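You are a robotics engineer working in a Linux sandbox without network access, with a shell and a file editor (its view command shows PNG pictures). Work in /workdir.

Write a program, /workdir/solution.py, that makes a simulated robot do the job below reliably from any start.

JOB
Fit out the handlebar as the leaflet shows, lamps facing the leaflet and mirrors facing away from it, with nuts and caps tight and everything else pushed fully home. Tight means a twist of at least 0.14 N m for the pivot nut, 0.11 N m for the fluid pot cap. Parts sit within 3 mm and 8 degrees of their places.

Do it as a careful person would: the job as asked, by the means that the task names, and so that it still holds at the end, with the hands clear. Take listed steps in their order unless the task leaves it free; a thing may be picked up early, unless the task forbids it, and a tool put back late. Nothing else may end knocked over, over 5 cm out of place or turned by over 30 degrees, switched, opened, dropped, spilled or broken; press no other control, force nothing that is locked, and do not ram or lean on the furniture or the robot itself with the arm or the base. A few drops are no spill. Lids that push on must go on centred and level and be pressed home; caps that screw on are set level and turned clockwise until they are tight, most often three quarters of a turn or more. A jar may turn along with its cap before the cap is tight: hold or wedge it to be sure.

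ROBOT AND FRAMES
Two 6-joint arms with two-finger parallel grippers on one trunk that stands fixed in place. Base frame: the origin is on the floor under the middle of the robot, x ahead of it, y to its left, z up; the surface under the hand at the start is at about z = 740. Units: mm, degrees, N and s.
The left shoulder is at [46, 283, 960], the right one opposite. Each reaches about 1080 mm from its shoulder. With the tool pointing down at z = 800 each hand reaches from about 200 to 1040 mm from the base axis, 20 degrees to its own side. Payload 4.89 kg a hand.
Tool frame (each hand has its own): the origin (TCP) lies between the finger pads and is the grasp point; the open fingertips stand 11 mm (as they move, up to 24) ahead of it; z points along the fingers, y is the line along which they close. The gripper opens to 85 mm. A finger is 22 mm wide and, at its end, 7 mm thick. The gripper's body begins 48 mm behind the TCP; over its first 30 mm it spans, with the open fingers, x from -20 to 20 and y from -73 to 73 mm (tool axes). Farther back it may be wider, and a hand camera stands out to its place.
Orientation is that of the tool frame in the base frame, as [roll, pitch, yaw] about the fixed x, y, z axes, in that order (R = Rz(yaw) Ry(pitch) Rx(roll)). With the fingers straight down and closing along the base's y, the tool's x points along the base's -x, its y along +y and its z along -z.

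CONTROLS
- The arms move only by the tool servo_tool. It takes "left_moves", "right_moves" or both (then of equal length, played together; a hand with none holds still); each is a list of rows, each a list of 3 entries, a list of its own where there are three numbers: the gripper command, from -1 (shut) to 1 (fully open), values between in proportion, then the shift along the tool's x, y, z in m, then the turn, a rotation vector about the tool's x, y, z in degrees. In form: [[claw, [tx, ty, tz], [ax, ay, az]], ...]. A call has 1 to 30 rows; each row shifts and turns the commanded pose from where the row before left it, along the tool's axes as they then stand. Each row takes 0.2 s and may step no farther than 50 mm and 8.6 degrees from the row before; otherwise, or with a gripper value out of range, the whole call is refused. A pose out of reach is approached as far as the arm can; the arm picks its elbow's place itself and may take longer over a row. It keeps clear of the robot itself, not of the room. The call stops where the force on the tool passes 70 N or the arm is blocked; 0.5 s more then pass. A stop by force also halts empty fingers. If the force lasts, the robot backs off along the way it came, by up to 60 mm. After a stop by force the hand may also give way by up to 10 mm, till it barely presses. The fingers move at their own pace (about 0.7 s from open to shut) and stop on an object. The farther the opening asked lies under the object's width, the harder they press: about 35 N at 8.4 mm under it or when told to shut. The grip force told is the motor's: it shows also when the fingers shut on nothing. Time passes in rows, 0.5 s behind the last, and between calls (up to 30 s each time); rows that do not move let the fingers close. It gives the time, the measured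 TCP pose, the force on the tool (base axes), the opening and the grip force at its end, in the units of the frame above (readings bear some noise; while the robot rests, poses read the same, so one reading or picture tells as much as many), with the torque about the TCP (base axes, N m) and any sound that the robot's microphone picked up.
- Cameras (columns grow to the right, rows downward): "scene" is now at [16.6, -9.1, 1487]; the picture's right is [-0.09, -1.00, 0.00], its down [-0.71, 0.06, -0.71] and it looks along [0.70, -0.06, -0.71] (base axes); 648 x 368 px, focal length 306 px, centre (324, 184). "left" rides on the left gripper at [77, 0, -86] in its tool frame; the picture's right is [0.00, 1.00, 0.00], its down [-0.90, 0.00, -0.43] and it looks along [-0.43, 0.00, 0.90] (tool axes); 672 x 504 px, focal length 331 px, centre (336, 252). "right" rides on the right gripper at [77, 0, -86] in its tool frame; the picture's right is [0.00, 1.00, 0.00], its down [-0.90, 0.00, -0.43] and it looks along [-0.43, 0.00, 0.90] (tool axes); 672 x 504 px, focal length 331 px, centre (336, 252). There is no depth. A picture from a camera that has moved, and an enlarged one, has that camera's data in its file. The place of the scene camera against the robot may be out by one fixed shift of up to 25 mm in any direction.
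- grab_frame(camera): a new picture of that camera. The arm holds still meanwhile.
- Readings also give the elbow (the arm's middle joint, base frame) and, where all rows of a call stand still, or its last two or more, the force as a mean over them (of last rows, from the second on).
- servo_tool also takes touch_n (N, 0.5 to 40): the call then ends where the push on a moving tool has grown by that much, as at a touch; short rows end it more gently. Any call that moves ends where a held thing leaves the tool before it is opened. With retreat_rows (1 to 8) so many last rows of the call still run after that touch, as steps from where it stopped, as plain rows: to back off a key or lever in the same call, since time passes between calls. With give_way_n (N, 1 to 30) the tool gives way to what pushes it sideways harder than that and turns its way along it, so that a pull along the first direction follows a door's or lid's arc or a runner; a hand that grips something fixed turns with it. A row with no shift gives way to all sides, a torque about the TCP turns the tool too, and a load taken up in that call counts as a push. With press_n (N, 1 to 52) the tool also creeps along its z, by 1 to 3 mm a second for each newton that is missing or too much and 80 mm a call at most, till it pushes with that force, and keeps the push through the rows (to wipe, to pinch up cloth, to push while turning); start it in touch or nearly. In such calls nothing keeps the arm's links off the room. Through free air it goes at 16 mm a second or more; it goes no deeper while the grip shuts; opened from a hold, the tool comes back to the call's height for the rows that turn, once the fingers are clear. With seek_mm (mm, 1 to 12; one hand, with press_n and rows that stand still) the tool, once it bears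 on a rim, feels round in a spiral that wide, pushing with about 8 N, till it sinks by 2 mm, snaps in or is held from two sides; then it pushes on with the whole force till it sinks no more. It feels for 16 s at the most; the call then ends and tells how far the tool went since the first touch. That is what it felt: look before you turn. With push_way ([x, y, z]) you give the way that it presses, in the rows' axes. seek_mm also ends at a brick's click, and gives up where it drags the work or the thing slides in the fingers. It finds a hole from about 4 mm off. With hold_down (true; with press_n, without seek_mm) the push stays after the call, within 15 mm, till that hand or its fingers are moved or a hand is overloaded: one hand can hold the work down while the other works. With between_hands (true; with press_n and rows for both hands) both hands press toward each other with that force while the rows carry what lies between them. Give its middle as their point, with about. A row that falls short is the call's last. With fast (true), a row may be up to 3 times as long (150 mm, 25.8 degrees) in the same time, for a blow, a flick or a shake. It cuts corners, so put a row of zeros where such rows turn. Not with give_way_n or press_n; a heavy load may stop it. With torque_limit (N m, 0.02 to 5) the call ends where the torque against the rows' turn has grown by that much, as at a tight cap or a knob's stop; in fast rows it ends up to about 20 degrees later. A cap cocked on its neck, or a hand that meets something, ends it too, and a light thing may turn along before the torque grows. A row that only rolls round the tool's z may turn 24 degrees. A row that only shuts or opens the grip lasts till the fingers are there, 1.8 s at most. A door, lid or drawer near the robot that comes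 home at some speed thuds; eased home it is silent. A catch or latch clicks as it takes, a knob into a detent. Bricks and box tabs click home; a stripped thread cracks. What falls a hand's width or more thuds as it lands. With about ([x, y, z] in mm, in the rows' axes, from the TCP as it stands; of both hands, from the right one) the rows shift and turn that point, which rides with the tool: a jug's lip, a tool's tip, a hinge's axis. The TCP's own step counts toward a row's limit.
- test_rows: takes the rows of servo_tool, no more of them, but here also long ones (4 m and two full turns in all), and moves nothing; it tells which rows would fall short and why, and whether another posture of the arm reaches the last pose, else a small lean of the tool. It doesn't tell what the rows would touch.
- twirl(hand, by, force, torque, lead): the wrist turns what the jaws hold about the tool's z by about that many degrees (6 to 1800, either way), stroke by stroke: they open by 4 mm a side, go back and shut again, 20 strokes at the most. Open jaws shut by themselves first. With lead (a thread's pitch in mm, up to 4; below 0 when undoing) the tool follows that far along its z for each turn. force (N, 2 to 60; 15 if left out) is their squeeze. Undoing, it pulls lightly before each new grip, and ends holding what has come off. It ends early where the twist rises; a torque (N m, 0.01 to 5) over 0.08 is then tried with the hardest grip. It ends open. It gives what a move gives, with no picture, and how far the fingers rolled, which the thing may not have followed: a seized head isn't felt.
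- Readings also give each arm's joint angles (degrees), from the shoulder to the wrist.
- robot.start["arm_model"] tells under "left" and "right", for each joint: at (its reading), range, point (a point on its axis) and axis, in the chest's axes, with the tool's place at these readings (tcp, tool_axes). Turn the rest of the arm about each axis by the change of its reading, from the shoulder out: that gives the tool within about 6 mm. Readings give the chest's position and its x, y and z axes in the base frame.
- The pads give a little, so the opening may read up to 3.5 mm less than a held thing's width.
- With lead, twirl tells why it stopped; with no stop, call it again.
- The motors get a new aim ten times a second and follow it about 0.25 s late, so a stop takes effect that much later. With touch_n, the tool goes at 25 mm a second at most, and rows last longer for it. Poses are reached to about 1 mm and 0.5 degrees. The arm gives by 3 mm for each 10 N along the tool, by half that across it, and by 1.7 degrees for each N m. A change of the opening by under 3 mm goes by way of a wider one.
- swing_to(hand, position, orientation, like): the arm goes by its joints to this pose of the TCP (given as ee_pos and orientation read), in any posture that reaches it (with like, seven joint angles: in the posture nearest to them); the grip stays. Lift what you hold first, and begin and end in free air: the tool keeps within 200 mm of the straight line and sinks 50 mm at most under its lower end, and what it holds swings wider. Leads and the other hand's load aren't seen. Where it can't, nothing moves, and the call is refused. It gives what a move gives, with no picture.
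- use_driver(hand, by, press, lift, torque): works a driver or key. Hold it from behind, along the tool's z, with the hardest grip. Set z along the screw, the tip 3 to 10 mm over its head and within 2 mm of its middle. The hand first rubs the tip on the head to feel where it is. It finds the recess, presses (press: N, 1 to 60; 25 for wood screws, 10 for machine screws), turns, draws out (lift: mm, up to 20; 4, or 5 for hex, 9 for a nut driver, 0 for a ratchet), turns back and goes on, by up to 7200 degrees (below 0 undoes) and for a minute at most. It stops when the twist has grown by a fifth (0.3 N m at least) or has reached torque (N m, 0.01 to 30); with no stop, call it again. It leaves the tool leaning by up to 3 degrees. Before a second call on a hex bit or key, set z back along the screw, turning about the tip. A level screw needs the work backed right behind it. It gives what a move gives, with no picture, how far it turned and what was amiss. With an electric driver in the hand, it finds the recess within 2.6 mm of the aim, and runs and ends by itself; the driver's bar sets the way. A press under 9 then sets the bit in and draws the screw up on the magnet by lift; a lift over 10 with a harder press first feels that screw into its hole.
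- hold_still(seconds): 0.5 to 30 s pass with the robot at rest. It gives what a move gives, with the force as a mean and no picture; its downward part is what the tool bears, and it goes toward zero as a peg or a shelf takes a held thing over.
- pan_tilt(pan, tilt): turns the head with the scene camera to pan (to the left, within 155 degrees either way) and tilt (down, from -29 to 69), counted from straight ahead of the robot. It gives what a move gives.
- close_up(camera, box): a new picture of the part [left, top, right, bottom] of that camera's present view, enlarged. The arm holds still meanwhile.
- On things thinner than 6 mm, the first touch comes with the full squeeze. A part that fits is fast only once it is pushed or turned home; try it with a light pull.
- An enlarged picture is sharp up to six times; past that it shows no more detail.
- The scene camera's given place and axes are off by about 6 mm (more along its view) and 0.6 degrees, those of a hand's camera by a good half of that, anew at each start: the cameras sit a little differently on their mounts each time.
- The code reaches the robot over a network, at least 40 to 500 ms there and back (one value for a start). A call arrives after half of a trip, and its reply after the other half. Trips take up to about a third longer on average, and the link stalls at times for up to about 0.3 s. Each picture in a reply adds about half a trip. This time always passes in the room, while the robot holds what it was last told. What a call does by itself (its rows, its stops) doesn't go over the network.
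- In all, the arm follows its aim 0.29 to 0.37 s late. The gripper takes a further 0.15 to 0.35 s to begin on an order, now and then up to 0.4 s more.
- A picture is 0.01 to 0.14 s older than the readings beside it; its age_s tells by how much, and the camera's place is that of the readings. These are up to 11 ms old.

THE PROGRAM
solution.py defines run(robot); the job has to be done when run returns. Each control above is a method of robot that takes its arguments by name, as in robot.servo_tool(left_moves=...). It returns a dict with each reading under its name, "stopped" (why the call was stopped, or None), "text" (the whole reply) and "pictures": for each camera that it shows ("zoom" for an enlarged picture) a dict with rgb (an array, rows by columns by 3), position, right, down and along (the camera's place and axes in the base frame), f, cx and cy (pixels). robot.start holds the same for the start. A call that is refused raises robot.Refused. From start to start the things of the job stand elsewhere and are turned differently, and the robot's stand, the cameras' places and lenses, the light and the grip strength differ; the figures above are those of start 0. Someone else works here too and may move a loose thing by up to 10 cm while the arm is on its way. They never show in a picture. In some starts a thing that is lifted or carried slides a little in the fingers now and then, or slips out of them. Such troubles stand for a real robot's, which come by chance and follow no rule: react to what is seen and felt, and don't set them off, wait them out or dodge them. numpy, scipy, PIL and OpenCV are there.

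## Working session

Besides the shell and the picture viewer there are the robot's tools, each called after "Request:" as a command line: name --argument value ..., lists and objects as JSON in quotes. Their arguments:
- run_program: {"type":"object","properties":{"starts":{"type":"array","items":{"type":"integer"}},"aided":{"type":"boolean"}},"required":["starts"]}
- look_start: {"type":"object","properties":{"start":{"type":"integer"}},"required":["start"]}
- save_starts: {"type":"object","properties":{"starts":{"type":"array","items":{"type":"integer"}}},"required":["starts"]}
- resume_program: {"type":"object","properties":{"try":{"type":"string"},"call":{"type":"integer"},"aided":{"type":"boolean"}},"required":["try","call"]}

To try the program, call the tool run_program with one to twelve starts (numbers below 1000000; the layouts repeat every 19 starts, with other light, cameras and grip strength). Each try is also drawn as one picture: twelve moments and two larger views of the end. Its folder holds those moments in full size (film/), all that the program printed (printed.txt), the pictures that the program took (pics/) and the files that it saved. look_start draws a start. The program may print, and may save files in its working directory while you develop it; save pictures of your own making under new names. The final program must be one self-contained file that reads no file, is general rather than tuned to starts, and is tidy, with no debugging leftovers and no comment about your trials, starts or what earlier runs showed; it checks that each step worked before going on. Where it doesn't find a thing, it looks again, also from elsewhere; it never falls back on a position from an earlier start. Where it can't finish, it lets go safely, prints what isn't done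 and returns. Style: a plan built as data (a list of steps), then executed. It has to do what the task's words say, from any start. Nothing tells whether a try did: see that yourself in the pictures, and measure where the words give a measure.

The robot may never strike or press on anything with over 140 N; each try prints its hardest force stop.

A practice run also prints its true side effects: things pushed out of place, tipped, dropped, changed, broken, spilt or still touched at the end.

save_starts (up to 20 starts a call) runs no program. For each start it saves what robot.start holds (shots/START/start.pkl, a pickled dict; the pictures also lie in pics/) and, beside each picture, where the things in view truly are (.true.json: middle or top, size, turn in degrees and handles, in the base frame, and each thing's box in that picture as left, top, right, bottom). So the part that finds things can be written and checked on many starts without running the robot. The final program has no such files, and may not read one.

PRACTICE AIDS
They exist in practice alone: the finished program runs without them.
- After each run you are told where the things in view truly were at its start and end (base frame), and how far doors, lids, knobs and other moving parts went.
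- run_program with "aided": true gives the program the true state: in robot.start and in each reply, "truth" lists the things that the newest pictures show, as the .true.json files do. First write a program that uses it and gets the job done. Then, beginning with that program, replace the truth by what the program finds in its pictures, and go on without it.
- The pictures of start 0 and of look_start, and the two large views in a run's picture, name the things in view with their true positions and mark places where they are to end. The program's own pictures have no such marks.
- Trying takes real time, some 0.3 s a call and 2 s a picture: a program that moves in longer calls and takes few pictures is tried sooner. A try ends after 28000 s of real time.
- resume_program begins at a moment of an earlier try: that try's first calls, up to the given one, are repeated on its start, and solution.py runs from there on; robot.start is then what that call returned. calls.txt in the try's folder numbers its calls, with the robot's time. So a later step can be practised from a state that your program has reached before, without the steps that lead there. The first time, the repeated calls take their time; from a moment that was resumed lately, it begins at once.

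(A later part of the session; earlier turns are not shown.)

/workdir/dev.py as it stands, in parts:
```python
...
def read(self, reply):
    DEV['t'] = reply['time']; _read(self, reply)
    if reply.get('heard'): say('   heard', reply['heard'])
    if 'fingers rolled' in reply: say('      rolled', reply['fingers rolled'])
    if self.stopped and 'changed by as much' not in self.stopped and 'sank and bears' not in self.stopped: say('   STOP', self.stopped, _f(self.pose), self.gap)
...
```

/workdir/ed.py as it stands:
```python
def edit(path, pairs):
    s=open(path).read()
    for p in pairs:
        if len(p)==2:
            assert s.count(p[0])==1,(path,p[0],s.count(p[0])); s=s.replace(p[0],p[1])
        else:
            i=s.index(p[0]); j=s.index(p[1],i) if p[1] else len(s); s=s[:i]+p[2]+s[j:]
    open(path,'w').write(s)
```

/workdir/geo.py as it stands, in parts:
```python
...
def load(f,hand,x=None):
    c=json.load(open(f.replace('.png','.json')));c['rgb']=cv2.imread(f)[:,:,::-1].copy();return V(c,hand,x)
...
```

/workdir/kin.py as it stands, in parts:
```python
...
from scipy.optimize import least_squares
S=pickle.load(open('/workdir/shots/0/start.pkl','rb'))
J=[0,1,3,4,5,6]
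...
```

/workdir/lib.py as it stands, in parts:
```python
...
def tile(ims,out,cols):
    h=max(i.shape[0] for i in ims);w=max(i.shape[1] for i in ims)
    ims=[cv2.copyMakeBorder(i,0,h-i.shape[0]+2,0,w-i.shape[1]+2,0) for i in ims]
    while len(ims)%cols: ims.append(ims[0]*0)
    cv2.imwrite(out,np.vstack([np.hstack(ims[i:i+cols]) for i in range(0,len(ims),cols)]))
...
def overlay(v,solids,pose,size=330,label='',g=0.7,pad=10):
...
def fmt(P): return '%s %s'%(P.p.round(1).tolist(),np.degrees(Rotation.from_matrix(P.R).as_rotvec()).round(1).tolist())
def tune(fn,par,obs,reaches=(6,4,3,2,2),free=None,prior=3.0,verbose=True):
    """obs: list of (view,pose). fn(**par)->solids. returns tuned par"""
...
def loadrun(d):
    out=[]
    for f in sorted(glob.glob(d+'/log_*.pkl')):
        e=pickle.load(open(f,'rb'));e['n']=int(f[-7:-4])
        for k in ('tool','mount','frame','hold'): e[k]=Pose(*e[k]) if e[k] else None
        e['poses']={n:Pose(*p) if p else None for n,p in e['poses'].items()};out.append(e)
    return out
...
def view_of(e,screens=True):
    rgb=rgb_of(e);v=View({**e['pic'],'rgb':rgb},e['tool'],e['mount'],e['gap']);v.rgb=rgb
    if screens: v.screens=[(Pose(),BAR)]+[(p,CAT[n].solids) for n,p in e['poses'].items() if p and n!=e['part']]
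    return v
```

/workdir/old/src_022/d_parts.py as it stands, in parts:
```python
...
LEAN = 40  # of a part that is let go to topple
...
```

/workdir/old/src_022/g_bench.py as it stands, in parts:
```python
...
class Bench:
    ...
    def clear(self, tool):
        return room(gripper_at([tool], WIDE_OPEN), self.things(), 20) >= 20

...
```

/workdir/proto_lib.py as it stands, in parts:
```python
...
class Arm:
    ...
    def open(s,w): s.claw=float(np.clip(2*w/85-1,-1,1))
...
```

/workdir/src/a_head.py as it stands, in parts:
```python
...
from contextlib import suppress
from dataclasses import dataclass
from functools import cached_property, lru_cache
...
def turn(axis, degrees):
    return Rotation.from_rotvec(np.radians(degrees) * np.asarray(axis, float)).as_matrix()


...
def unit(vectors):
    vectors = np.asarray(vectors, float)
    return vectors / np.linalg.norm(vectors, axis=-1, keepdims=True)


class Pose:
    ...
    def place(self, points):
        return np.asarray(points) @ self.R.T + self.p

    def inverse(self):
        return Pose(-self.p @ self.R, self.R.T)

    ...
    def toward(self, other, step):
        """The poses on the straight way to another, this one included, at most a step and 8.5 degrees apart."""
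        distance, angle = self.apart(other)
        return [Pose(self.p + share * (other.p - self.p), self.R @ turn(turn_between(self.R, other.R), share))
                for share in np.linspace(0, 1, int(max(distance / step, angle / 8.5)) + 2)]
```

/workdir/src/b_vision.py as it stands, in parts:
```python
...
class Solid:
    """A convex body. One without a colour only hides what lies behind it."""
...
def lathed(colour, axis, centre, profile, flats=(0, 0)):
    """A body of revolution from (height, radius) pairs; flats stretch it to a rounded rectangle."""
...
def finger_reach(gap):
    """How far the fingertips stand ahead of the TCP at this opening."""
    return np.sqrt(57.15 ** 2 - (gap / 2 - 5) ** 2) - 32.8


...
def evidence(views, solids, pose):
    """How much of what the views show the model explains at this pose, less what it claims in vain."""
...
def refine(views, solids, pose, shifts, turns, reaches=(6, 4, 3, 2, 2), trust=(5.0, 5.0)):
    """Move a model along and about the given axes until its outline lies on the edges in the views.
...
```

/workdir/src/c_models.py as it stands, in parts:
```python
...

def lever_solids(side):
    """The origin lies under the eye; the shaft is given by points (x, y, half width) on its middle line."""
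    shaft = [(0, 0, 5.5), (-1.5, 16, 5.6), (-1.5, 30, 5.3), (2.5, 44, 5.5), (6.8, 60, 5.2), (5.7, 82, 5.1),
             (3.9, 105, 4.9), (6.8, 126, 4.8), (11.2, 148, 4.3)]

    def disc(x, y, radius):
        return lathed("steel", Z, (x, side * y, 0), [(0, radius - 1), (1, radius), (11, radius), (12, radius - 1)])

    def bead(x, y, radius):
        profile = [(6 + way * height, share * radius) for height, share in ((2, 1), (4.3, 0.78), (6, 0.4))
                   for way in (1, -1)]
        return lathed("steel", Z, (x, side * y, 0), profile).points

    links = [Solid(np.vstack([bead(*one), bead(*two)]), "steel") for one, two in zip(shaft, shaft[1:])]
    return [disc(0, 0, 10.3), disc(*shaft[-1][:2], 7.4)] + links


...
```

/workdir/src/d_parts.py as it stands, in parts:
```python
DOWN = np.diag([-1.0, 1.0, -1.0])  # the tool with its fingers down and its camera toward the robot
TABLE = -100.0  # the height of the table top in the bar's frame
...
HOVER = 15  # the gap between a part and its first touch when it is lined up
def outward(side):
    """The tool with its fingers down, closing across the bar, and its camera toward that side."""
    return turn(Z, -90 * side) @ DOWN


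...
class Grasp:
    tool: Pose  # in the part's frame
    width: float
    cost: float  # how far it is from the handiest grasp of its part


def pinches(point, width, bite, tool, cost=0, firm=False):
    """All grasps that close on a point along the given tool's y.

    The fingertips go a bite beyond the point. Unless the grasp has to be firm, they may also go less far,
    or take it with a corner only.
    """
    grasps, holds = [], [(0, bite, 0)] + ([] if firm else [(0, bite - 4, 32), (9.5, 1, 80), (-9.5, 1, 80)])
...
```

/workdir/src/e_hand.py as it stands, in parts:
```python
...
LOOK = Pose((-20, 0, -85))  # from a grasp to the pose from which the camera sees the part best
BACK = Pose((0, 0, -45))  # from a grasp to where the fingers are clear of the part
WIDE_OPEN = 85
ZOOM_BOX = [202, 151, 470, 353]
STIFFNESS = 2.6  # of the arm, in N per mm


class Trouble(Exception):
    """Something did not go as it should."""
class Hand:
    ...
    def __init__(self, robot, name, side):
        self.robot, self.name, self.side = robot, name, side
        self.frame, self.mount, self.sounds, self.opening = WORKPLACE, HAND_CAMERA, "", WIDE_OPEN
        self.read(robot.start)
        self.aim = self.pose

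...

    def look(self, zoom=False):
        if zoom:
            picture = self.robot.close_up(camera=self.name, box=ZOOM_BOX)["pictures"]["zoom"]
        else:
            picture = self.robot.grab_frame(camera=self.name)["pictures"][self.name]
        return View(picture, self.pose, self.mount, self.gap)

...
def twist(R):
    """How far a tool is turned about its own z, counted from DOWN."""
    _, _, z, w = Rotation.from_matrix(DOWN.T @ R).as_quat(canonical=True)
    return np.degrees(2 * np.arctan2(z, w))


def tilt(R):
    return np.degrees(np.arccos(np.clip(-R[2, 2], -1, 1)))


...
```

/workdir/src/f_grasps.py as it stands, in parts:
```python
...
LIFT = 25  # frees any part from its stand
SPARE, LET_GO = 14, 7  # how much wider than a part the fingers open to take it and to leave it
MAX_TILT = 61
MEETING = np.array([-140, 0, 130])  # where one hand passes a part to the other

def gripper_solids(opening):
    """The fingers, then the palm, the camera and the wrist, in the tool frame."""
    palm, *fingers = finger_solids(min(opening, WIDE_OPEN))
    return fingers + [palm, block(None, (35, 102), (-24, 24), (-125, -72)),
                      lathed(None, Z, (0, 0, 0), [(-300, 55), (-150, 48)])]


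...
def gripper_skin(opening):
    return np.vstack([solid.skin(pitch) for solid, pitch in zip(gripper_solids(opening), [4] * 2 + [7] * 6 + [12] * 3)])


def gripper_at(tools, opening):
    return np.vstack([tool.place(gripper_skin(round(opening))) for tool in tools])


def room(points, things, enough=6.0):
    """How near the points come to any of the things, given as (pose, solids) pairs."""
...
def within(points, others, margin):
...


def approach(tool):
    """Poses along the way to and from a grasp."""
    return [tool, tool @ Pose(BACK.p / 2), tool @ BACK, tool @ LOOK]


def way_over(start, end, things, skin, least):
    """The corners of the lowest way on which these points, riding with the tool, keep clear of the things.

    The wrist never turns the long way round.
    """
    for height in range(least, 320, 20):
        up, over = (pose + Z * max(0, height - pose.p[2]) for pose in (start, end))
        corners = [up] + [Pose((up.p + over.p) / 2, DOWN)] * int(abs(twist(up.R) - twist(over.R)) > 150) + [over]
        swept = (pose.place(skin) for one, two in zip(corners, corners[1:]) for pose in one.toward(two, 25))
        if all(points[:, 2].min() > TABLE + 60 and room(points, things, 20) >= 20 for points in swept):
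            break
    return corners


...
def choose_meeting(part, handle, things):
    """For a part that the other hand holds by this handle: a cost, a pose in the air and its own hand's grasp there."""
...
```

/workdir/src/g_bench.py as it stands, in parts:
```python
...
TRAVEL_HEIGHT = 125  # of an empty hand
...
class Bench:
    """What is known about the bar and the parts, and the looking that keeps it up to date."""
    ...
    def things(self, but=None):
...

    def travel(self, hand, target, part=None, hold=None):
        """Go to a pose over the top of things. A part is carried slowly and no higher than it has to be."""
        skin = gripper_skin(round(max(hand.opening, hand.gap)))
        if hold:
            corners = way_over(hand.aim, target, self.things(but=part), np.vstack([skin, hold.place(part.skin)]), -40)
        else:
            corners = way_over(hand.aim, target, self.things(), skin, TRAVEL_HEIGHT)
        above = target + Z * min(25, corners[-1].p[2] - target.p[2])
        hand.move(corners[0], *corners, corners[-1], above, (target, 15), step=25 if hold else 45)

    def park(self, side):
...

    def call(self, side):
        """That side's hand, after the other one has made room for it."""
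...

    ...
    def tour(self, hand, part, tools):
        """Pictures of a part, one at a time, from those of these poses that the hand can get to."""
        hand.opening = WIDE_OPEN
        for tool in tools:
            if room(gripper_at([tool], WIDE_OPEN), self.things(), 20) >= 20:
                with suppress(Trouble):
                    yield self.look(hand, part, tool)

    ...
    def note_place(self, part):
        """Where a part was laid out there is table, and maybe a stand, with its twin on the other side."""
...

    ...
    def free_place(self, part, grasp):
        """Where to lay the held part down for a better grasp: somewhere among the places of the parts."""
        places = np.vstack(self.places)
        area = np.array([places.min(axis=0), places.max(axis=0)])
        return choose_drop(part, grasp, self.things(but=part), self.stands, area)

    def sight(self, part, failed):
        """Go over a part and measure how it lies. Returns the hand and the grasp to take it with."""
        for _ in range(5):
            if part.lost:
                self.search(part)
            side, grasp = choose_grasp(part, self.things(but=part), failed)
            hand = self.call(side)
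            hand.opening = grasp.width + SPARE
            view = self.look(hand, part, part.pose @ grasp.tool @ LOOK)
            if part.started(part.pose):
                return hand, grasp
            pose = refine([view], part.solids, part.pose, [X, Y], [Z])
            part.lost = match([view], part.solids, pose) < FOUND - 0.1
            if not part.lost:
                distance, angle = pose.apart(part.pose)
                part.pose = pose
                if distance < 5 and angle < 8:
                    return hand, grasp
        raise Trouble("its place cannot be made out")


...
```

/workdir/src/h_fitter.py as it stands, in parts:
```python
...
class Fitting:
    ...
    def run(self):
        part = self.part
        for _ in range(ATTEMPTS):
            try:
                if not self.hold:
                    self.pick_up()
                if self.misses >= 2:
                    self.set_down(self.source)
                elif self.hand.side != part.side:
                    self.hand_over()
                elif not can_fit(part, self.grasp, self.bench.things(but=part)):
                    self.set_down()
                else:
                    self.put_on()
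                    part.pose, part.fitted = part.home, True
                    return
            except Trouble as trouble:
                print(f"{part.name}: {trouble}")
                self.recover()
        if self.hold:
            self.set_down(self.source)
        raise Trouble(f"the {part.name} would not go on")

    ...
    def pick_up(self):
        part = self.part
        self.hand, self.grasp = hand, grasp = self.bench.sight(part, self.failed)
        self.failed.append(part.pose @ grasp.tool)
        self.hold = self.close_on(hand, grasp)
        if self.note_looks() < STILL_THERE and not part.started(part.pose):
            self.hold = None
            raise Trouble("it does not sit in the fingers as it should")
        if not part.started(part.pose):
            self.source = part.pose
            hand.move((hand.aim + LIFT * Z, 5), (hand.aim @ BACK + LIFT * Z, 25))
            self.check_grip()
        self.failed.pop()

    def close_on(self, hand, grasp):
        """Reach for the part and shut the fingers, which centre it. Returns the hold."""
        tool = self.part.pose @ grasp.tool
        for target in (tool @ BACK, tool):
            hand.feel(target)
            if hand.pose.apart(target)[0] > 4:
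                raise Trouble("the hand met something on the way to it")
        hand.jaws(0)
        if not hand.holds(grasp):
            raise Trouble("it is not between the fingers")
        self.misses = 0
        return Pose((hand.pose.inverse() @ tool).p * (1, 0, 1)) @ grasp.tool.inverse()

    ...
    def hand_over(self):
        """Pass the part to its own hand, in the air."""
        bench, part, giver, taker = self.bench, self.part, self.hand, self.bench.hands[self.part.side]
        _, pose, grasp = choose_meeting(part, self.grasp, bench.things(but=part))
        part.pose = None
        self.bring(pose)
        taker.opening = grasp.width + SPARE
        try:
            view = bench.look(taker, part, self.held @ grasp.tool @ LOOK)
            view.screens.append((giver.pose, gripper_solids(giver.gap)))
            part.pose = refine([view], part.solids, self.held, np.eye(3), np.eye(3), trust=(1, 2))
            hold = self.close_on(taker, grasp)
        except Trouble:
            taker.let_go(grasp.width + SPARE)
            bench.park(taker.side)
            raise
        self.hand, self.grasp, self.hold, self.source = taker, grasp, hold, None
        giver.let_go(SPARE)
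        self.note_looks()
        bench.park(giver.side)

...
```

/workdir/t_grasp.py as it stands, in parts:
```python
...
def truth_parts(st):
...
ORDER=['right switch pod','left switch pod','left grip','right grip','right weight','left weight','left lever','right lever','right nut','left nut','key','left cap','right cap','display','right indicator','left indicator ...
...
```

View /workdir/pics/v.png

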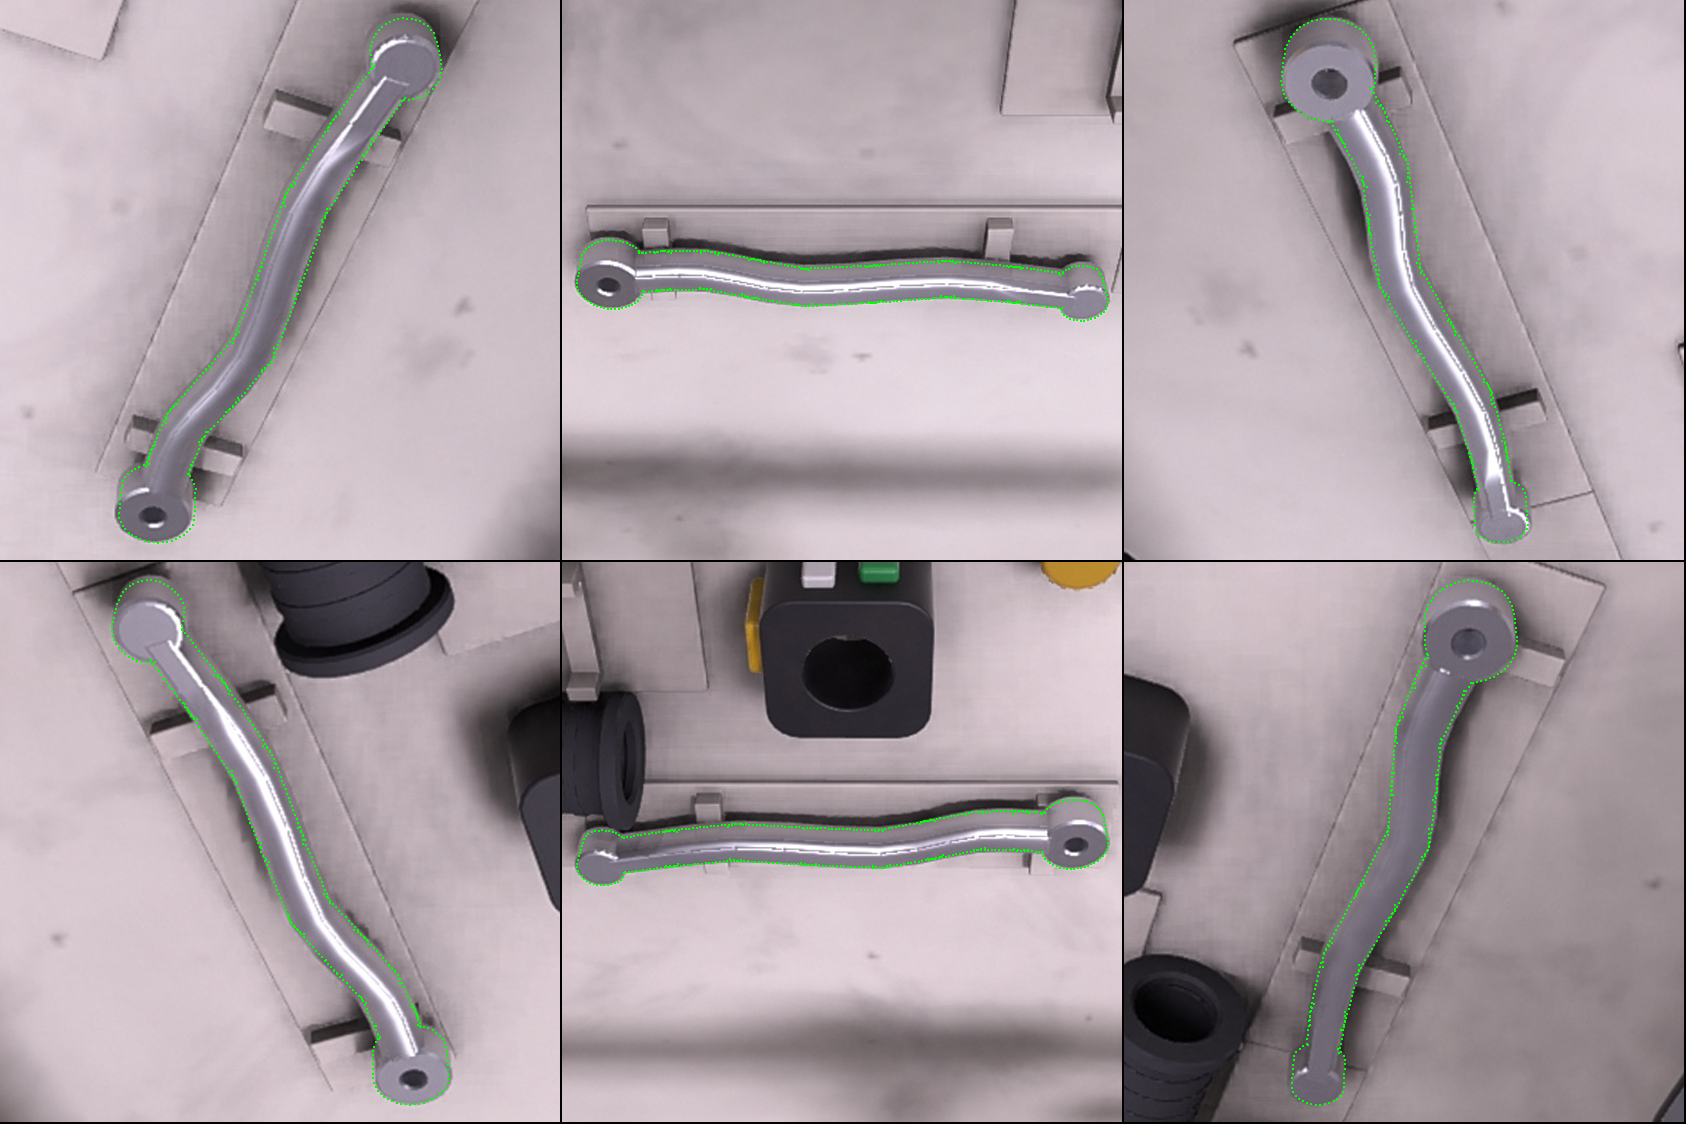

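```bash
cd /workdir; cat > t_lev3.py <<'E'
from lib import *
def rv(p,r): return Pose(p,Rotation.from_rotvec(np.radians(r)).as_matrix())
YS=[0,16,30,44,58,72,88,105,126]
def model(side,**k):
    shaft=[(k['x%d'%i] if i else 0,y,k['r%d'%i]) for i,y in enumerate(YS)]+[(k['tx'],k['ty'],k['r9'])]
    def disc(x,y,radius,h): return lathed("steel",Z,(x,side*y,6),[(-h,radius-.5),(.5-h,radius),(h-.5,radius),(h,radius-.5)])
    def bead(x,y,radius):
        profile=[(6+way*height,share*radius) for height,share in ((k['h1'],1),(4.3,k['s2']/10),(k['h3'],k['s3']/10)) for way in (1,-1)]
        return lathed("steel",Z,(x,side*y,0),profile).points
    return [disc(0,0,k['er'],k['eh']),disc(k['tx'],k['ty'],k['tr'],k['th'])]+[Solid(np.vstack([bead(*a),bead(*b)]),'steel') for a,b in zip(shaft,shaft[1:])]
par=dict(er=10.3,eh=6,tr=7.4,th=6,tx=11.2,ty=148,h1=2,s2=7.8,h3=6,s3=4,r9=4.3)
for i,(x,r) in enumerate(zip([0,-1.5,-1.5,2.5,6.3,6.3,5.2,3.9,6.8],[5.5,5.6,5.3,5.5,5.2,5.1,5.1,4.9,4.8])):
    par['r%d'%i]=r
    if i: par['x%d'%i]=x
sets=[]
for run,side,ns,P,free in (('024_start25',1,(171,173,175),Pose((-81.2,107.8,-91.3),turn(Z,1.2)),0),('024_start25',-1,(179,181,183),Pose((-88.3,-115,-91.1)),0),
      ('024_start10',-1,(76,78,80),rv([-102.8,-124.5,-90.1],[3.8,-89.9,-4.2]),1),('024_start26',-1,(53,55,57),Pose((-85,-97.7,-91.2)),0)):
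    L={e['n']:e for e in loadrun('runs/'+run)};V=[view_of(L[n]) for n in ns];print([L[n]['tag'] for n in ns],[t for t in L[ns[0]]['truth'] if 'lever' in t['name']][0]['tilt'])
    sets.append([side,V,P,free])
# tune needs one fn: mirror the views of right levers by using side-specific solids
import lib
for it in range(3):
    for s in sets: s[2]=refine(s[1],model(s[0],**par),s[2],np.eye(3),np.eye(3) if s[3] else [Z],(8,5,3,2))
    obs=[(v,P if side==1 else P@Pose((0,0,12),turn(X,180))) for side,V,P,_ in sets for v in V]
    par=tune(lambda **k:model(1,**k),par,obs,reaches=(2,1.5),prior=2)
for side,V,P,_ in sets:
    S=model(side,**par);lean=refine(V,S,P,np.eye(3),np.eye(3),(12,8,5,3,2),(5,10));print(fmt(P),round(evidence(V,S,P)),fmt(lean),round(evidence(V,S,lean)))
tile([overlay(v,model(s[0],**par),s[2],560,g=1) for s in sets[1:3] for v in s[1]],'pics/v.png',3)
E
timeout 550 python3 t_lev3.py
```

```text
['zoom', 'zoom', 'zoom'] 180
['zoom', 'zoom', 'zoom'] 180
['zoom', 'zoom', 'zoom'] 137
['zoom', 'zoom', 'zoom'] 174
{'er': 10.5, 'eh': 5.9, 'tr': 7.6, 'th': 6.0, 'tx': 10.8, 'ty': 148.1, 'h1': 1.8, 's2': 9.0, 'h3': 5.8, 's3': 5.8, 'r9': 4.7, 'r0': 5.4, 'r1': 6.2, 'x1': -1.3, 'r2': 5.1, 'x2': -1.5, 'r3': 5.7, 'x3': 3.0, 'r4': 5.3, 'x4': 6.6, 'r5': 5.2, 'x5': 6.3, 'r6': 5.3, 'x6': 5.0, 'r7': 5.2, 'x7': 3.9, 'r8': 5.0, 'x8': 6.8} med 0.42 weak []
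{'er': 10.5, 'eh': 5.8, 'tr': 7.7, 'th': 5.9, 'tx': 10.7, 'ty': 148.2, 'h1': 2.1, 's2': 8.9, 'h3': 5.6, 's3': 6.4, 'r9': 4.6, 'r0': 5.2, 'r1': 6.5, 'x1': -1.3, 'r2': 5.2, 'x2': -1.4, 'r3': 5.6, 'x3': 3.1, 'r4': 5.5, 'x4': 6.7, 'r5': 5.5, 'x5': 6.3, 'r6': 5.5, 'x6': 5.0, 'r7': 5.2, 'x7': 3.8, 'r8': 5.0, 'x8': 6.9} med 0.35 weak []
{'er': 10.5, 'eh': 5.8, 'tr': 7.8, 'th': 5.8, 'tx': 10.6, 'ty': 148.2, 'h1': 2.3, 's2': 9.0, 'h3': 5.5, 's3': 6.7, 'r9': 4.6, 'r0': 4.9, 'r1': 6.5, 'x1': -1.2, 'r2': 5.4, 'x2': -1.2, 'r3': 5.5, 'x3': 3.2, 'r4': 5.5, 'x4': 6.7, 'r5': 5.5, 'x5': 6.3, 'r6': 5.6, 'x6': 4.9, 'r7': 5.1, 'x7': 3.8, 'r8': 5.0, 'x8': 6.8} med 0.34 weak []
[-81.3, 107.8, -91.7] [0.0, 0.0, 1.2] 320 [-81.5, 107.8, -91.5] [-0.1, 0.4, 1.1] 320
[-88.3, -114.9, -91.3] [0.0, 0.0, -0.1] 359 [-88.6, -114.9, -91.2] [-0.0, 1.5, -0.0] 358
[-102.9, -124.4, -89.8] [4.2, -94.5, -4.1] 370 [-102.3, -124.4, -90.3] [3.8, -96.7, -4.0] 343
[-85.5, -97.9, -91.6] [0.0, 0.0, -1.4] -116 [-85.6, -97.9, -91.3] [2.2, 1.7, -2.3] 145
```

View /workdir/pics/v.png

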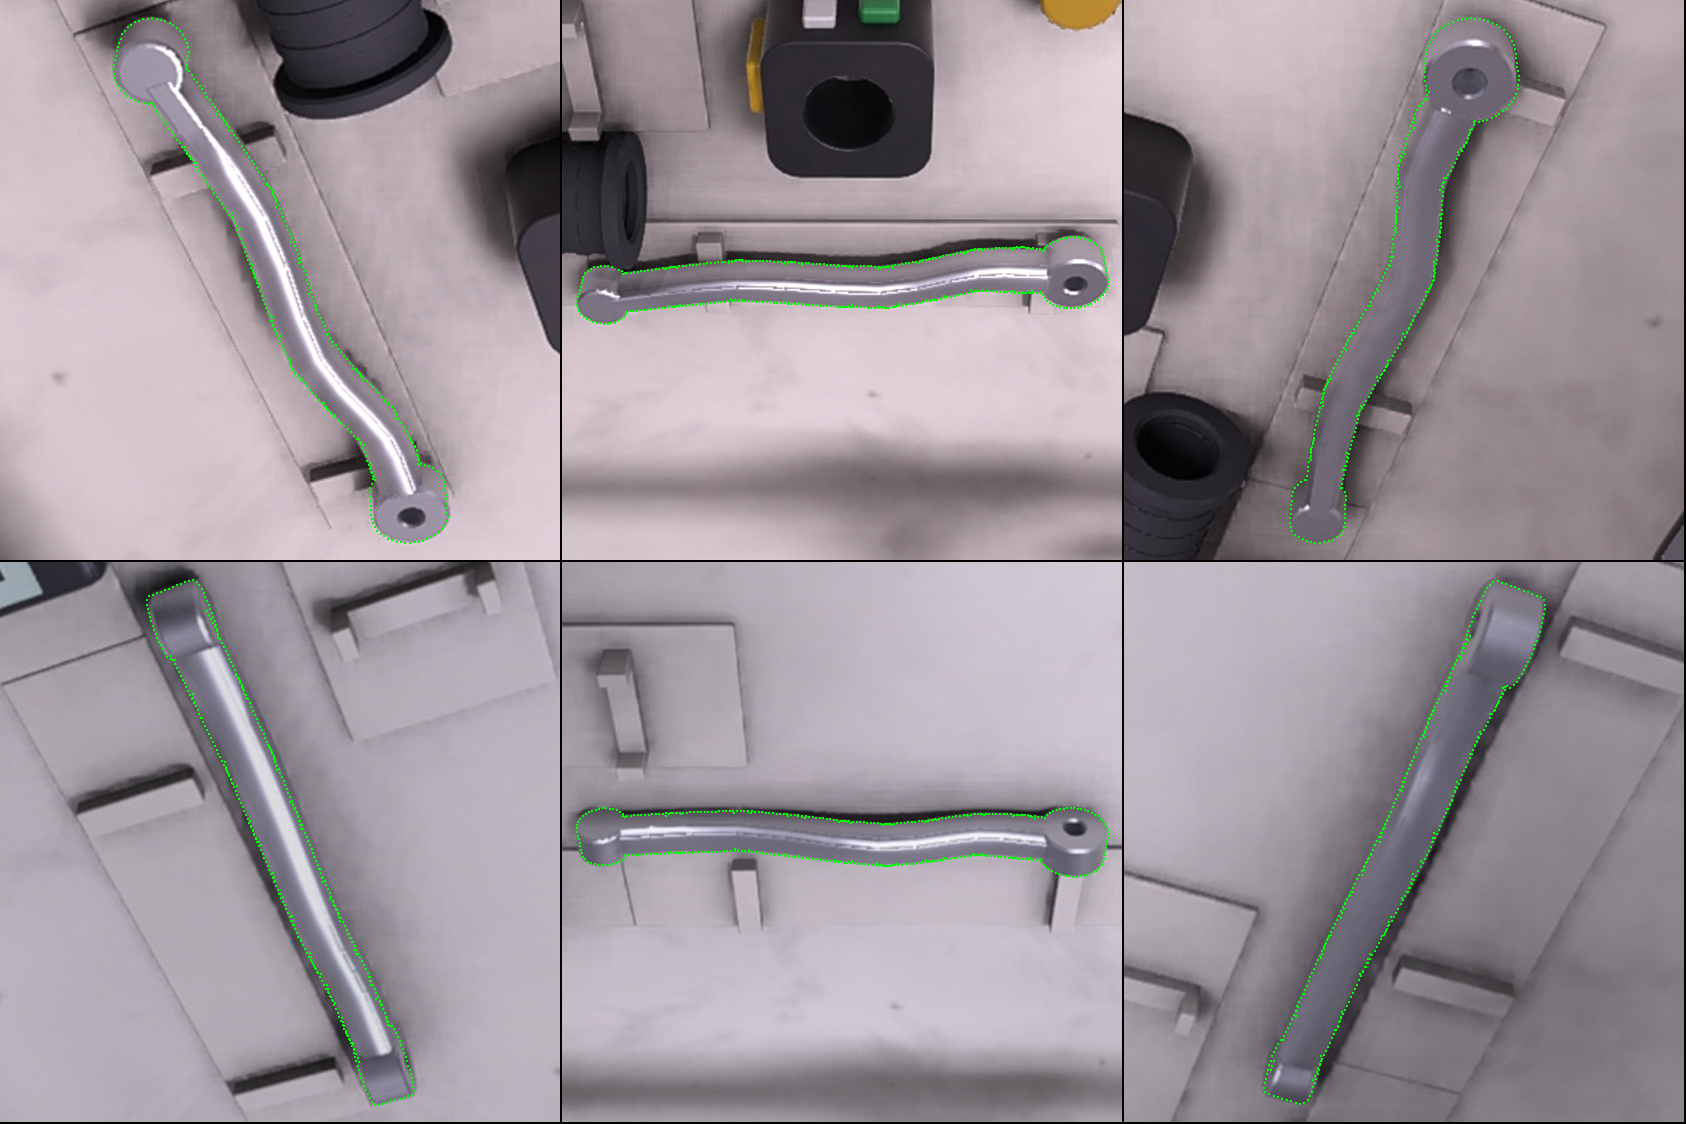

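```bash
cd /workdir; cp -r src old/src_024; python3 - <<'E'
from ed import edit
edit('src/c_models.py',[
('    shaft = [(0, 0, 5.5)','    def disc','''    shaft = [(0, 0, 5.5), (-1.2, 16, 5.9), (-1.2, 30, 5.5), (3.2, 44, 5.5), (6.7, 58, 5.5), (6.3, 72, 5.5),
             (3.7, 105, 5.2), (6.8, 126, 5), (10.6, 148.2, 4.6)]

'''),
('''        return lathed("steel", Z, (x, side * y, 0), [(0, radius - 1), (1, radius), (11, radius), (12, radius - 1)])''',
 '''        return lathed("steel", Z, (x, side * y, 0), [(0.2, radius), (11.8, radius)])'''),
('((2, 1), (4.3, 0.78), (6, 0.4))','((2.3, 1), (4.3, 0.9), (5.6, 0.65))'),
('disc(0, 0, 10.3), disc(*shaft[-1][:2], 7.4)','disc(0, 0, 10.4), disc(*shaft[-1][:2], 7.7)'),
]) if 'def lever_solids' in open('src/c_models.py').read() else print('elsewhere')
E
grep -n "def lever_solids" src/*.py; python3 - <<'E'
import pickle,glob
for s in (0,3,7,10,15):
    S=pickle.load(open(f'/workdir/shots/{s}/start.pkl','rb'));print(S['chest position'],S['chest axes'][0],S['arm_model']['left']['point'][0],S['arm_model']['right']['point'][0])
E
grep -h "^ *[0-9]* survey" runs/02*/printed.txt | cut -c1-80 | awk 'NR%2==0'; python3 - <<'E'
from lib import *
for d in sorted(glob.glob('/workdir/runs/02[24]*')):
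    e=pickle.load(open(d+'/log_016.pkl','rb'));print(d[-7:],fmt(Pose(*e['frame'])))
E
```

```text
src/c_models.py:42:def lever_solids(side):
[-0.1, -0.0, 960.1] [1.0, 0.0, 0.0] [60.0, 420.0, 0.0] [60.0, -420.0, 0.0]
[0.1, 0.2, 960.0] [1.0, 0.0, 0.0] [60.0, 420.0, 0.0] [60.0, -420.0, 0.0]
[0.0, -0.2, 960.0] [1.0, 0.0, 0.0] [60.0, 420.0, 0.0] [60.0, -420.0, 0.0]
[-0.0, -0.1, 959.8] [1.0, 0.0, 0.0] [60.0, 420.0, 0.0] [60.0, -420.0, 0.0]
[0.2, 0.0, 959.8] [1.0, 0.0, 0.0] [60.0, 420.0, 0.0] [60.0, -420.0, 0.0]
start58 [740.1, -39.5, 840.3] [0.0, 0.0, -0.2]
start59 [739.9, -39.9, 839.4] [0.0, 0.0, -0.1]
start61 [739.9, -40.1, 839.8] [0.0, 0.0, -0.0]
start69 [740.0, -39.8, 840.4] [0.0, 0.0, -0.2]
start10 [740.0, -39.9, 840.6] [0.0, 0.0, -0.1]
start22 [740.0, -40.0, 840.9] [0.0, 0.0, -0.0]
start23 [739.9, -39.9, 840.6] [0.0, 0.0, -0.1]
start25 [739.9, -40.0, 840.2] [0.0, 0.0, -0.0]
start26 [739.8, -39.8, 839.9] [0.0, 0.0, -0.2]
start28 [739.8, -39.9, 839.5] [0.0, 0.0, 0.0]
```

```bash
cd /workdir; sed -n 42,60p src/c_models.py; ls old; wc -l src/*.py; head -5 src/d_parts.py; head -5 src/f_grasps.py; grep -n "def awkwardness\|def station\|def twist" src/*.py
```

```text
def lever_solids(side):
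    """The origin lies under the eye; the shaft is given by points (x, y, half width) on its middle line."""
    shaft = [(0, 0, 5.5), (-1.2, 16, 5.9), (-1.2, 30, 5.5), (3.2, 44, 5.5), (6.7, 58, 5.5), (6.3, 72, 5.5),
             (3.7, 105, 5.2), (6.8, 126, 5), (10.6, 148.2, 4.6)]

    def disc(x, y, radius):
        return lathed("steel", Z, (x, side * y, 0), [(0.2, radius), (11.8, radius)])

    def bead(x, y, radius):
        profile = [(6 + way * height, share * radius) for height, share in ((2.3, 1), (4.3, 0.9), (5.6, 0.65))
                   for way in (1, -1)]
        return lathed("steel", Z, (x, side * y, 0), profile).points

    links = [Solid(np.vstack([bead(*one), bead(*two)]), "steel") for one, two in zip(shaft, shaft[1:])]
    return [disc(0, 0, 10.4), disc(*shaft[-1][:2], 7.7)] + links


def nut_solids():
    return [lathed("yellow", Z, (0, 0, 0), [(5.2, 9), (6.2, 9.9), (19.3, 9.9), (20.3, 8.9)]),
src_016
src_022
src_024
   66 src/a_head.py
  354 src/b_vision.py
   99 src/c_models.py
  174 src/d_parts.py
  141 src/e_hand.py
  199 src/f_grasps.py
  197 src/g_bench.py
  264 src/h_fitter.py
   30 src/i_plan.py
 1524 total

DOWN = np.diag([-1.0, 1.0, -1.0])  # the tool with its fingers down and its camera toward the robot
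TABLE = -100.0  # the height of the table top in the bar's frame
BAR = bar_solids()
LEAFLET = [Solid([(x, y, z) for x, z in ((135, -80), (235, 170), (400, 170), (400, -80)) for y in (-270, 270)])]

# ---------------------------------------------------------------- choosing grasps

LIFT = 25  # frees any part from its stand
SPARE, LET_GO = 14, 7  # how much wider than a part the fingers open to take it and to leave it
src/e_hand.py:127:def twist(R):
src/e_hand.py:137:def station(target, distance, elevation, heading=0):
src/f_grasps.py:61:def awkwardness(side, tool, max_tilt=MAX_TILT):
```

```bash
cd /workdir; python3 - <<'E'
from ed import edit
edit('src/a_head.py',[('from dataclasses import dataclass','from dataclasses import dataclass, replace')])
edit('src/d_parts.py',[
('''    cost: float  # how far it is from the handiest grasp of its part
''','''    cost: float  # how far it is from the handiest grasp of its part
    lean: float = 0  # of the open fingers to one side; as they shut, the part rolls into line with them

    @cached_property
    def entry(self):
        """The tool's pose before the fingers shut."""
        tips = Pose((0, 0, finger_reach(self.width) - 5))
        return self.tool @ tips @ Pose(R=turn(X, self.lean)) @ tips.inverse()
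'''),
])
edit('src/e_hand.py',[
('''STIFFNESS = 2.6  # of the arm, in N per mm
''','''STIFFNESS = 2.6  # of the arm, in N per mm
ARM_LENGTH = 810  # from the shoulder to the wrist, with the elbow nearly straight
MAX_TILT = 61
'''),
('''        self.read(robot.start)
''','''        self.shoulder = np.add(robot.start["chest position"], robot.start["arm_model"][name]["point"][0])
        self.read(robot.start)
'''),
('''    def look(self, zoom=False):
''','''    def reaches(self, tool):
        """Whether the arm is long enough. Its tool hangs on three short links, the first of which points inward."""
        inward, ahead, down = 134, 100, 242
        tool = self.frame @ tool
        centre = tool.place((0, 0, -down)) - self.shoulder
        heading = np.arctan2(centre[1], centre[0]) + self.side * np.arcsin(inward / np.hypot(*centre[:2]))
        wrist = centre - ahead * unit(np.cross(tool.R[:, 2], (-np.sin(heading), np.cos(heading), 0)))
        return wrist @ wrist < ARM_LENGTH ** 2 + inward ** 2

    def strain(self, tool, max_tilt=MAX_TILT):
        """How awkward a pose of the tool is. The wrist must keep off the leaflet, and have room to draw back."""
        if tilt(tool.R) > max_tilt or tool.place((0, 0, -330))[0] > 100 or abs(twist(tool.R)) > 135 or not (
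                self.reaches(tool) and self.reaches(tool @ LOOK)):
            return np.inf
        return tilt(tool.R) + 0.1 * abs(twist(tool.R) - twist(outward(self.side)))

    def look(self, zoom=False):
'''),
('''    _, _, z, w = Rotation.from_matrix(DOWN.T @ R).as_quat(canonical=True)
    return np.degrees(2 * np.arctan2(z, w))
''','''    R = DOWN.T @ R
    return np.degrees(np.arctan2(R[1, 0] - R[0, 1], R[0, 0] + R[1, 1]))
'''),
])
edit('src/f_grasps.py',[
('MAX_TILT = 61\n','LEAN = 10\nDETOUR = 300  # the cost of laying a part down and taking it anew\n'),
('def way_over(',None,'''def way_over(hand, target, things, skin, wished):
    """The corners of a way, near the wished height, on which these points that ride with the tool keep clear.

    The wrist never turns the long way round.
    """
    for height in sorted(range(-35, 300, 20), key=lambda height: abs(height - wished - 1)):
        up, over = (pose + Z * max(0, height - pose.p[2]) for pose in (hand.aim, target))
        corners = [up] + [Pose((up.p + over.p) / 2, DOWN)] * int(abs(twist(up.R) - twist(over.R)) > 150) + [over]
        way = [pose for one, two in zip(corners, corners[1:]) for pose in one.toward(two, 25)]
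        if all(hand.reaches(pose) for pose in way[1:]) and all(
                points[:, 2].min() > TABLE + 60 and room(points, things, 20) >= 20
                for points in (pose.place(skin) for pose in way)):
            return corners
    raise Trouble("the arm has no free way there")


def lowest(tool, openings):
    """The height over the table of the gripper's lowest point at these openings."""
    return min((gripper_skin(round(opening)) @ tool.R[2]).min() for opening in openings) + tool.p[2] - TABLE


def can_take(pose, grasp):
    tool = pose @ grasp.entry
    return tilt(tool.R) <= MAX_TILT and lowest(tool, (grasp.width, grasp.width + SPARE)) > 1


def cheapest(options, room_for):
    """The cheapest of the (cost, ...) options, where a tight fit costs extra and none at all is out."""
    best = None
    for cost, *option in sorted(options, key=lambda option: option[0]):
        if cost >= (best[0] if best else np.inf):
            break
        space = room_for(*option)
        if space > 1 and (not best or cost + 10 * (6 - space) < best[0]):
            best = cost + 10 * (6 - space), *option
    return best


class Planner:
    """Chooses how to take a part, and how to get it into a grasp in which it can be fitted."""

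    def __init__(self, part, hands, things):
        self.part, self.things = part, things
        self.hand, self.other = hands[part.side], hands[-part.side]
        self.can_fit, self.drops, self.meeting = map(lru_cache(None), (self.can_fit, self.drops, self.meeting))

    def can_fit(self, grasp):
        """Whether the part can be brought home in this grasp. What is screwed on must be held along its axis."""
        part, tool = self.part, self.part.home @ grasp.tool
        if self.hand.strain(tool) == np.inf or (part.thread and grasp.cost > 0):
            return False
        path = approach(tool) + [tool - part.way * (part.run + HOVER) * share for share in (0.3, 0.6, 1)]
        return self.hand.reaches(path[-1] + LIFT * Z) and room(
            gripper_at(path, grasp.width + LET_GO), self.things + [(part.home, part.solids)], 1) > 0.5

    def drops(self, grasp):
        """Each way of lying that this grasp can give the part: its number, a cost, the pose and the fall to it."""
        drops = []
        for (number, rest), spin in itertools.product(enumerate(self.part.rests), self.part.spins):
            tool = rest @ spin @ grasp.tool
            if tilt(tool.R) <= MAX_TILT:
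                fall = max(0, 0.5 - lowest(tool, [grasp.width, grasp.width + LET_GO]))
                if fall < 6:
                    drops.append((number, 15 * fall + tilt(tool.R), rest @ spin, fall))
        return drops

    def onward(self, grasp, detours):
        """What it costs to get the part home from this grasp, given what it costs from each way of lying."""
        if self.can_fit(grasp):
            return grasp.cost
        return 0.2 * grasp.cost + DETOUR + min([np.inf] + [detours[n] + cost for n, cost, _, _ in self.drops(grasp)])

    @cached_property
    def usable(self):
        """For each way of lying, the grasps that the table leaves room for."""
        part = self.part
        return [[grasp for grasp in part.grasps if any(can_take(rest @ spin, grasp) for spin in part.spins)]
                for rest in part.rests]

    @cached_property
    def detours(self):
        detours = [np.inf] * len(self.usable)
        for _ in range(4):
            detours = [min([np.inf] + [self.onward(grasp, detours) for grasp in grasps]) for grasps in self.usable]
        return detours

    def meeting(self, handle):
        """For a part that the other hand holds by this handle: a cost, a pose in the air and its own hand's grasp."""
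        part, options = self.part, []
        for grasp in part.grasps:
            own, other = -grasp.tool.R[:, 2], -handle.tool.R[:, 2]
            if own @ other < 0.6 and self.can_fit(grasp):
                level = Rotation.align_vectors([Y * part.side], [own - other])[0].as_matrix()
                for roll in range(0, 360, 15):
                    pose = Pose(MEETING, turn(Y, roll) @ level) @ Pose(-(grasp.tool.p + handle.tool.p) / 2)
                    tools = {self.hand: pose @ grasp.tool, self.other: pose @ handle.tool}
                    strain = sum(hand.strain(tool, 95) + abs(twist(tool.R)) for hand, tool in tools.items())
                    options.append((grasp.cost + strain / 2, pose, grasp))

        @lru_cache
        def room_for(grasp):
            return min(room(gripper_at(approach(one.tool), one.width + SPARE), [(two.tool, gripper_solids(two.width))],
                            18) for one, two in ((grasp, handle), (handle, grasp))) - 12

        return cheapest(options, lambda _, grasp: room_for(grasp))

    def room_to_take(self, pose, grasp, things):
        tool = pose @ grasp.entry
        path = approach(tool) + [tool + LIFT * Z, tool @ BACK + LIFT * Z]
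        return min(room(gripper_at(path, grasp.width + SPARE), things),
                   3 * room(gripper_at(path[:3], grasp.width + SPARE), [(pose, self.part.solids)], 2))

    def take(self, hand, lying, costs, things, failed=(), leans=(0,)):
        """The cheapest of these grasps, unlike those that have failed, with the part's pose spun to suit it."""
        options, poses = [], [lying @ spin for spin in self.part.spins]
        for (upright, cost), lean in itertools.product(costs, leans):
            grasp = replace(upright, lean=lean)
            for pose in poses if cost < np.inf else ():
                if can_take(pose, grasp):
                    tool = pose @ grasp.entry
                    repeats = sum(distance < 8 and angle < 25 for distance, angle in map(tool.apart, failed))
                    options.append((cost + 5 * abs(lean) + hand.strain(tool) + 25 * repeats ** 2, pose, grasp))
        return cheapest(options, lambda pose, grasp: self.room_to_take(pose, grasp, things))

    def choose_grasp(self, failed):
        """The hand that is to take the part as it lies, and its grasp.

        Best is a grasp in which the part can be fitted, next one in which it can be laid down better, last a handle.
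        """
        part, leans = self.part, (0, LEAN, -LEAN)
        for hand, grasps, cost_of in (
                (self.hand, part.grasps, lambda grasp: grasp.cost if self.can_fit(grasp) else np.inf),
                (self.hand, part.grasps, lambda grasp: self.onward(grasp, self.detours)),
                (self.other, part.handles, lambda grasp: (self.meeting(grasp) or [np.inf])[0])):
            near = [grasp for grasp in grasps if any(tilt((part.pose @ spin @ grasp.tool).R) <= MAX_TILT + LEAN
                                                     for spin in part.spins)]
            choice = self.take(hand, part.pose, [(grasp, cost_of(grasp)) for grasp in near], self.things, failed, leans)
            if choice:
                _, part.pose, grasp = choice
                return hand, grasp
        raise Trouble("the fingers cannot get at it")

    def choose_drop(self, grasp, stands, area):
        """A pose within the area in which to leave the held part, so that it can be taken better."""
        part, hand, options = self.part, self.hand, []
        spots = [np.array([x, y, 0]) for x in np.arange(*area[:, 0], 20) for y in np.arange(*area[:, 1], 20)]
        middle = np.array([-170, 150 * part.side, 0])
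        for number, cost, rest, fall in sorted(self.drops(grasp), key=lambda drop: self.detours[drop[0]] + drop[1])[:3]:
            costs = sorted([(each, self.onward(each, self.detours)) for each in self.usable[number]],
                           key=lambda pair: pair[1])
            costs = [pair for pair in costs if pair[1] < costs[0][1] + DETOUR / 2][:40]
            for heading in range(0, 360, 30):
                pose = Pose(R=turn(Z, heading)) @ rest
                ahead = self.take(hand, pose + middle, costs, [])
                for spot in spots if ahead else ():
                    way = 0.2 * np.linalg.norm(spot - part.pose.p)
                    options.append((cost + ahead[0] + hand.strain(pose @ grasp.tool + spot) + way,
                                    pose + spot + Z * fall, ahead[1] - middle + spot, ahead[2]))

        def room_for(pose, lying, next_grasp):
            shadow = pose.place(part.skin) * (1, 1, 0) + Z * (TABLE + 5)
            overhead = np.vstack([shadow + Z * height for height in (0, 40, 80, 100)])
            if (not within(shadow[:, :2], area, 0).all() or hand.strain(lying @ next_grasp.tool) == np.inf
                    or room(shadow, stands, 8) < 8 or room(overhead, self.things, 22) < 22):
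                return 0
            return min(self.room_to_take(one, two, self.things + stands) for one, two in
                       ((pose, grasp), (lying, next_grasp)))

        choice = cheapest(options, room_for)
        if not choice:
            raise Trouble("there is no room to lay it down")
        return choice[1]
'''),
])
edit('src/g_bench.py',[
('''            corners = way_over(hand.aim, target, self.things(but=part), np.vstack([skin, hold.place(part.skin)]), -40)
        else:
            corners = way_over(hand.aim, target, self.things(), skin, TRAVEL_HEIGHT)
''','''            corners = way_over(hand, target, self.things(but=part), np.vstack([skin, hold.place(part.skin)]), TABLE)
        else:
            corners = way_over(hand, target, self.things(), skin, TRAVEL_HEIGHT)
'''),
('''    def travel(self,''','''    def planner(self, part):
        return Planner(part, self.hands, self.things(but=part))

    def travel(self,'''),
('if room(gripper_at([tool], WIDE_OPEN), self.things(), 20) >= 20:','if hand.reaches(tool) and room(gripper_at([tool], WIDE_OPEN), self.things(), 20) >= 20:'),
('return choose_drop(part, grasp, self.things(but=part), self.stands, area)','return self.planner(part).choose_drop(grasp, self.stands, area)'),
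('''            side, grasp = choose_grasp(part, self.things(but=part), failed)
            hand = self.call(side)
''','''            hand, grasp = self.planner(part).choose_grasp(failed)
            self.call(hand.side)
'''),
('part.pose @ grasp.tool @ LOOK)','part.pose @ grasp.entry @ LOOK)'),
])
edit('src/h_fitter.py',[
('not can_fit(part, self.grasp, self.bench.things(but=part))','not self.bench.planner(part).can_fit(self.grasp)'),
('self.failed.append(part.pose @ grasp.tool)','self.failed.append(part.pose @ grasp.entry)'),
('        tool = self.part.pose @ grasp.tool\n','        tool = self.part.pose @ grasp.entry\n'),
('choose_meeting(part, self.grasp, bench.things(but=part))','bench.planner(part).meeting(self.grasp)'),
('> 99:','> 2.5:'),
])
E
cat > plib.py <<'E'
"""offline planner simulation"""
from lib import *
from t_grasp0 import truth_parts,ORDER
import time,types
S0=pickle.load(open('/workdir/shots/0/start.pkl','rb'))
def mkbench(st):
    b=Bench(types.SimpleNamespace(start=S0))
    for h in b.hands.values(): h.frame=Pose((740,-40,840));h.read(S0);h.aim=Pose((-220,480*h.side,260),outward(h.side));h.move=types.MethodType(fake_move,h)
    T=truth_parts(st)
    for n,p in b.parts.items():
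        p.pose=T[n].pose
        if p.pose: b.note_place(p)
    return b
def fake_move(h,*legs,step=45):
    for leg in legs:
        t=leg[0] if isinstance(leg,tuple) else leg
        h.aim=h.pose=t
def advance(b,name):
    for n in ORDER[:ORDER.index(name)]: b.parts[n].pose=b.parts[n].home
def simulate(b,p,log):
    """returns True if the planner gets it home"""
    for _ in range(5):
        h,g=b.planner(p).choose_grasp([]);b.call(h.side);tool=p.pose@g.entry;h.opening=g.width+SPARE
        log.append('%s c%d l%d t%d w%d'%(h.name[0],g.cost,g.lean,tilt(tool.R),twist(tool.R)))
        b.travel(h,tool@LOOK);h.aim=tool@BACK+LIFT*Z;h.opening=0;h.gap=g.width;hold=g.tool.inverse()
        if h.side!=p.side:
            _,P,k=b.planner(p).meeting(g);p.pose=None;b.travel(h,P@g.tool,p,hold);o=b.hands[p.side];o.opening=k.width+SPARE;b.travel(o,P@k.tool@LOOK)
            log.append('meet c%d t%d/%d w%d/%d'%(k.cost,tilt((P@g.tool).R),tilt((P@k.tool).R),twist((P@g.tool).R),twist((P@k.tool).R)))
            h.aim=P@g.tool@LOOK;h.opening=85;b.park(h.side);h,g,hold=o,k,k.tool.inverse();h.aim=P@k.tool;h.opening=0;h.gap=g.width
        if b.planner(p).can_fit(g):
            b.travel(h,(p.home-p.way*(p.run+HOVER))@g.tool,p,hold);log.append('fit');h.aim=p.home@g.tool@LOOK;h.opening=g.width+LET_GO;p.pose=p.home;return True
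        p.pose=h.aim@hold;P=b.free_place(p,g);b.travel(h,P@g.tool+LIFT*Z,p,hold);h.aim=P@g.tool@LOOK;h.opening=85
        p.pose=P-Z*(P.place(p.points)[:,2].min()-TABLE);log.append('lay %s'%P.place(p.middle)[:2].round().tolist())
    return False
E
sed -n '/^if __name__/q;p' t_grasp.py > t_grasp0.py
cat > t_plan.py <<'E'
from plib import *
import sys
for st in map(int,sys.argv[1:]):
    b=mkbench(st);print('start',st)
    for n in ORDER:
        p=b.parts[n];log=[];t=time.time()
        if not p.pose: print(n,'unknown');continue
        try: ok=simulate(b,p,log)
        except Trouble as e: ok=False;log.append(str(e));p.pose=p.home
        if st==0 or not ok or len(log)>2 or ' c0 l0' not in log[0]: print('  ',n,log,'%.1fs'%(time.time()-t))
E
timeout 550 python3 t_plan.py 0
```

```text
start 0
   right switch pod ['r c0 l0 t0 w-86', 'fit'] 2.2s
   left switch pod ['l c0 l0 t0 w77', 'fit'] 1.9s
   left grip ['l c0 l0 t0 w89', 'fit'] 1.7s
   right grip ['r c0 l0 t0 w-89', 'fit'] 1.6s
   right weight ['r c0 l0 t0 w-89', 'fit'] 1.7s
   left weight ['l c0 l0 t0 w89', 'fit'] 1.7s
   left lever ['l c0 l0 t0 w89', 'fit'] 1.2s
   right lever ['r c0 l0 t0 w-89', 'fit'] 1.4s
   right nut ['r c0 l0 t0 w-89', 'fit'] 0.3s
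   left nut ['l c0 l0 t0 w89', 'fit'] 0.5s
   key ['l c0 l0 t0 w89', 'fit'] 1.6s
   left cap ['l c0 l0 t0 w89', 'fit'] 0.3s
   right cap ['r c0 l0 t0 w-14', 'fit'] 0.4s
   display ['r c0 l0 t0 w-89', 'fit'] 1.4s
   right indicator ['r c0 l0 t0 w-89', 'fit'] 1.3s
   left indicator ['l c0 l0 t0 w89', 'fit'] 1.2s
   headlamp ['l c15 l0 t15 w89', 'fit'] 1.1s
   left mirror ['l c0 l0 t39 w0', 'fit'] 1.5s
   right mirror ['r c0 l0 t39 w0', 'fit'] 1.6s
```

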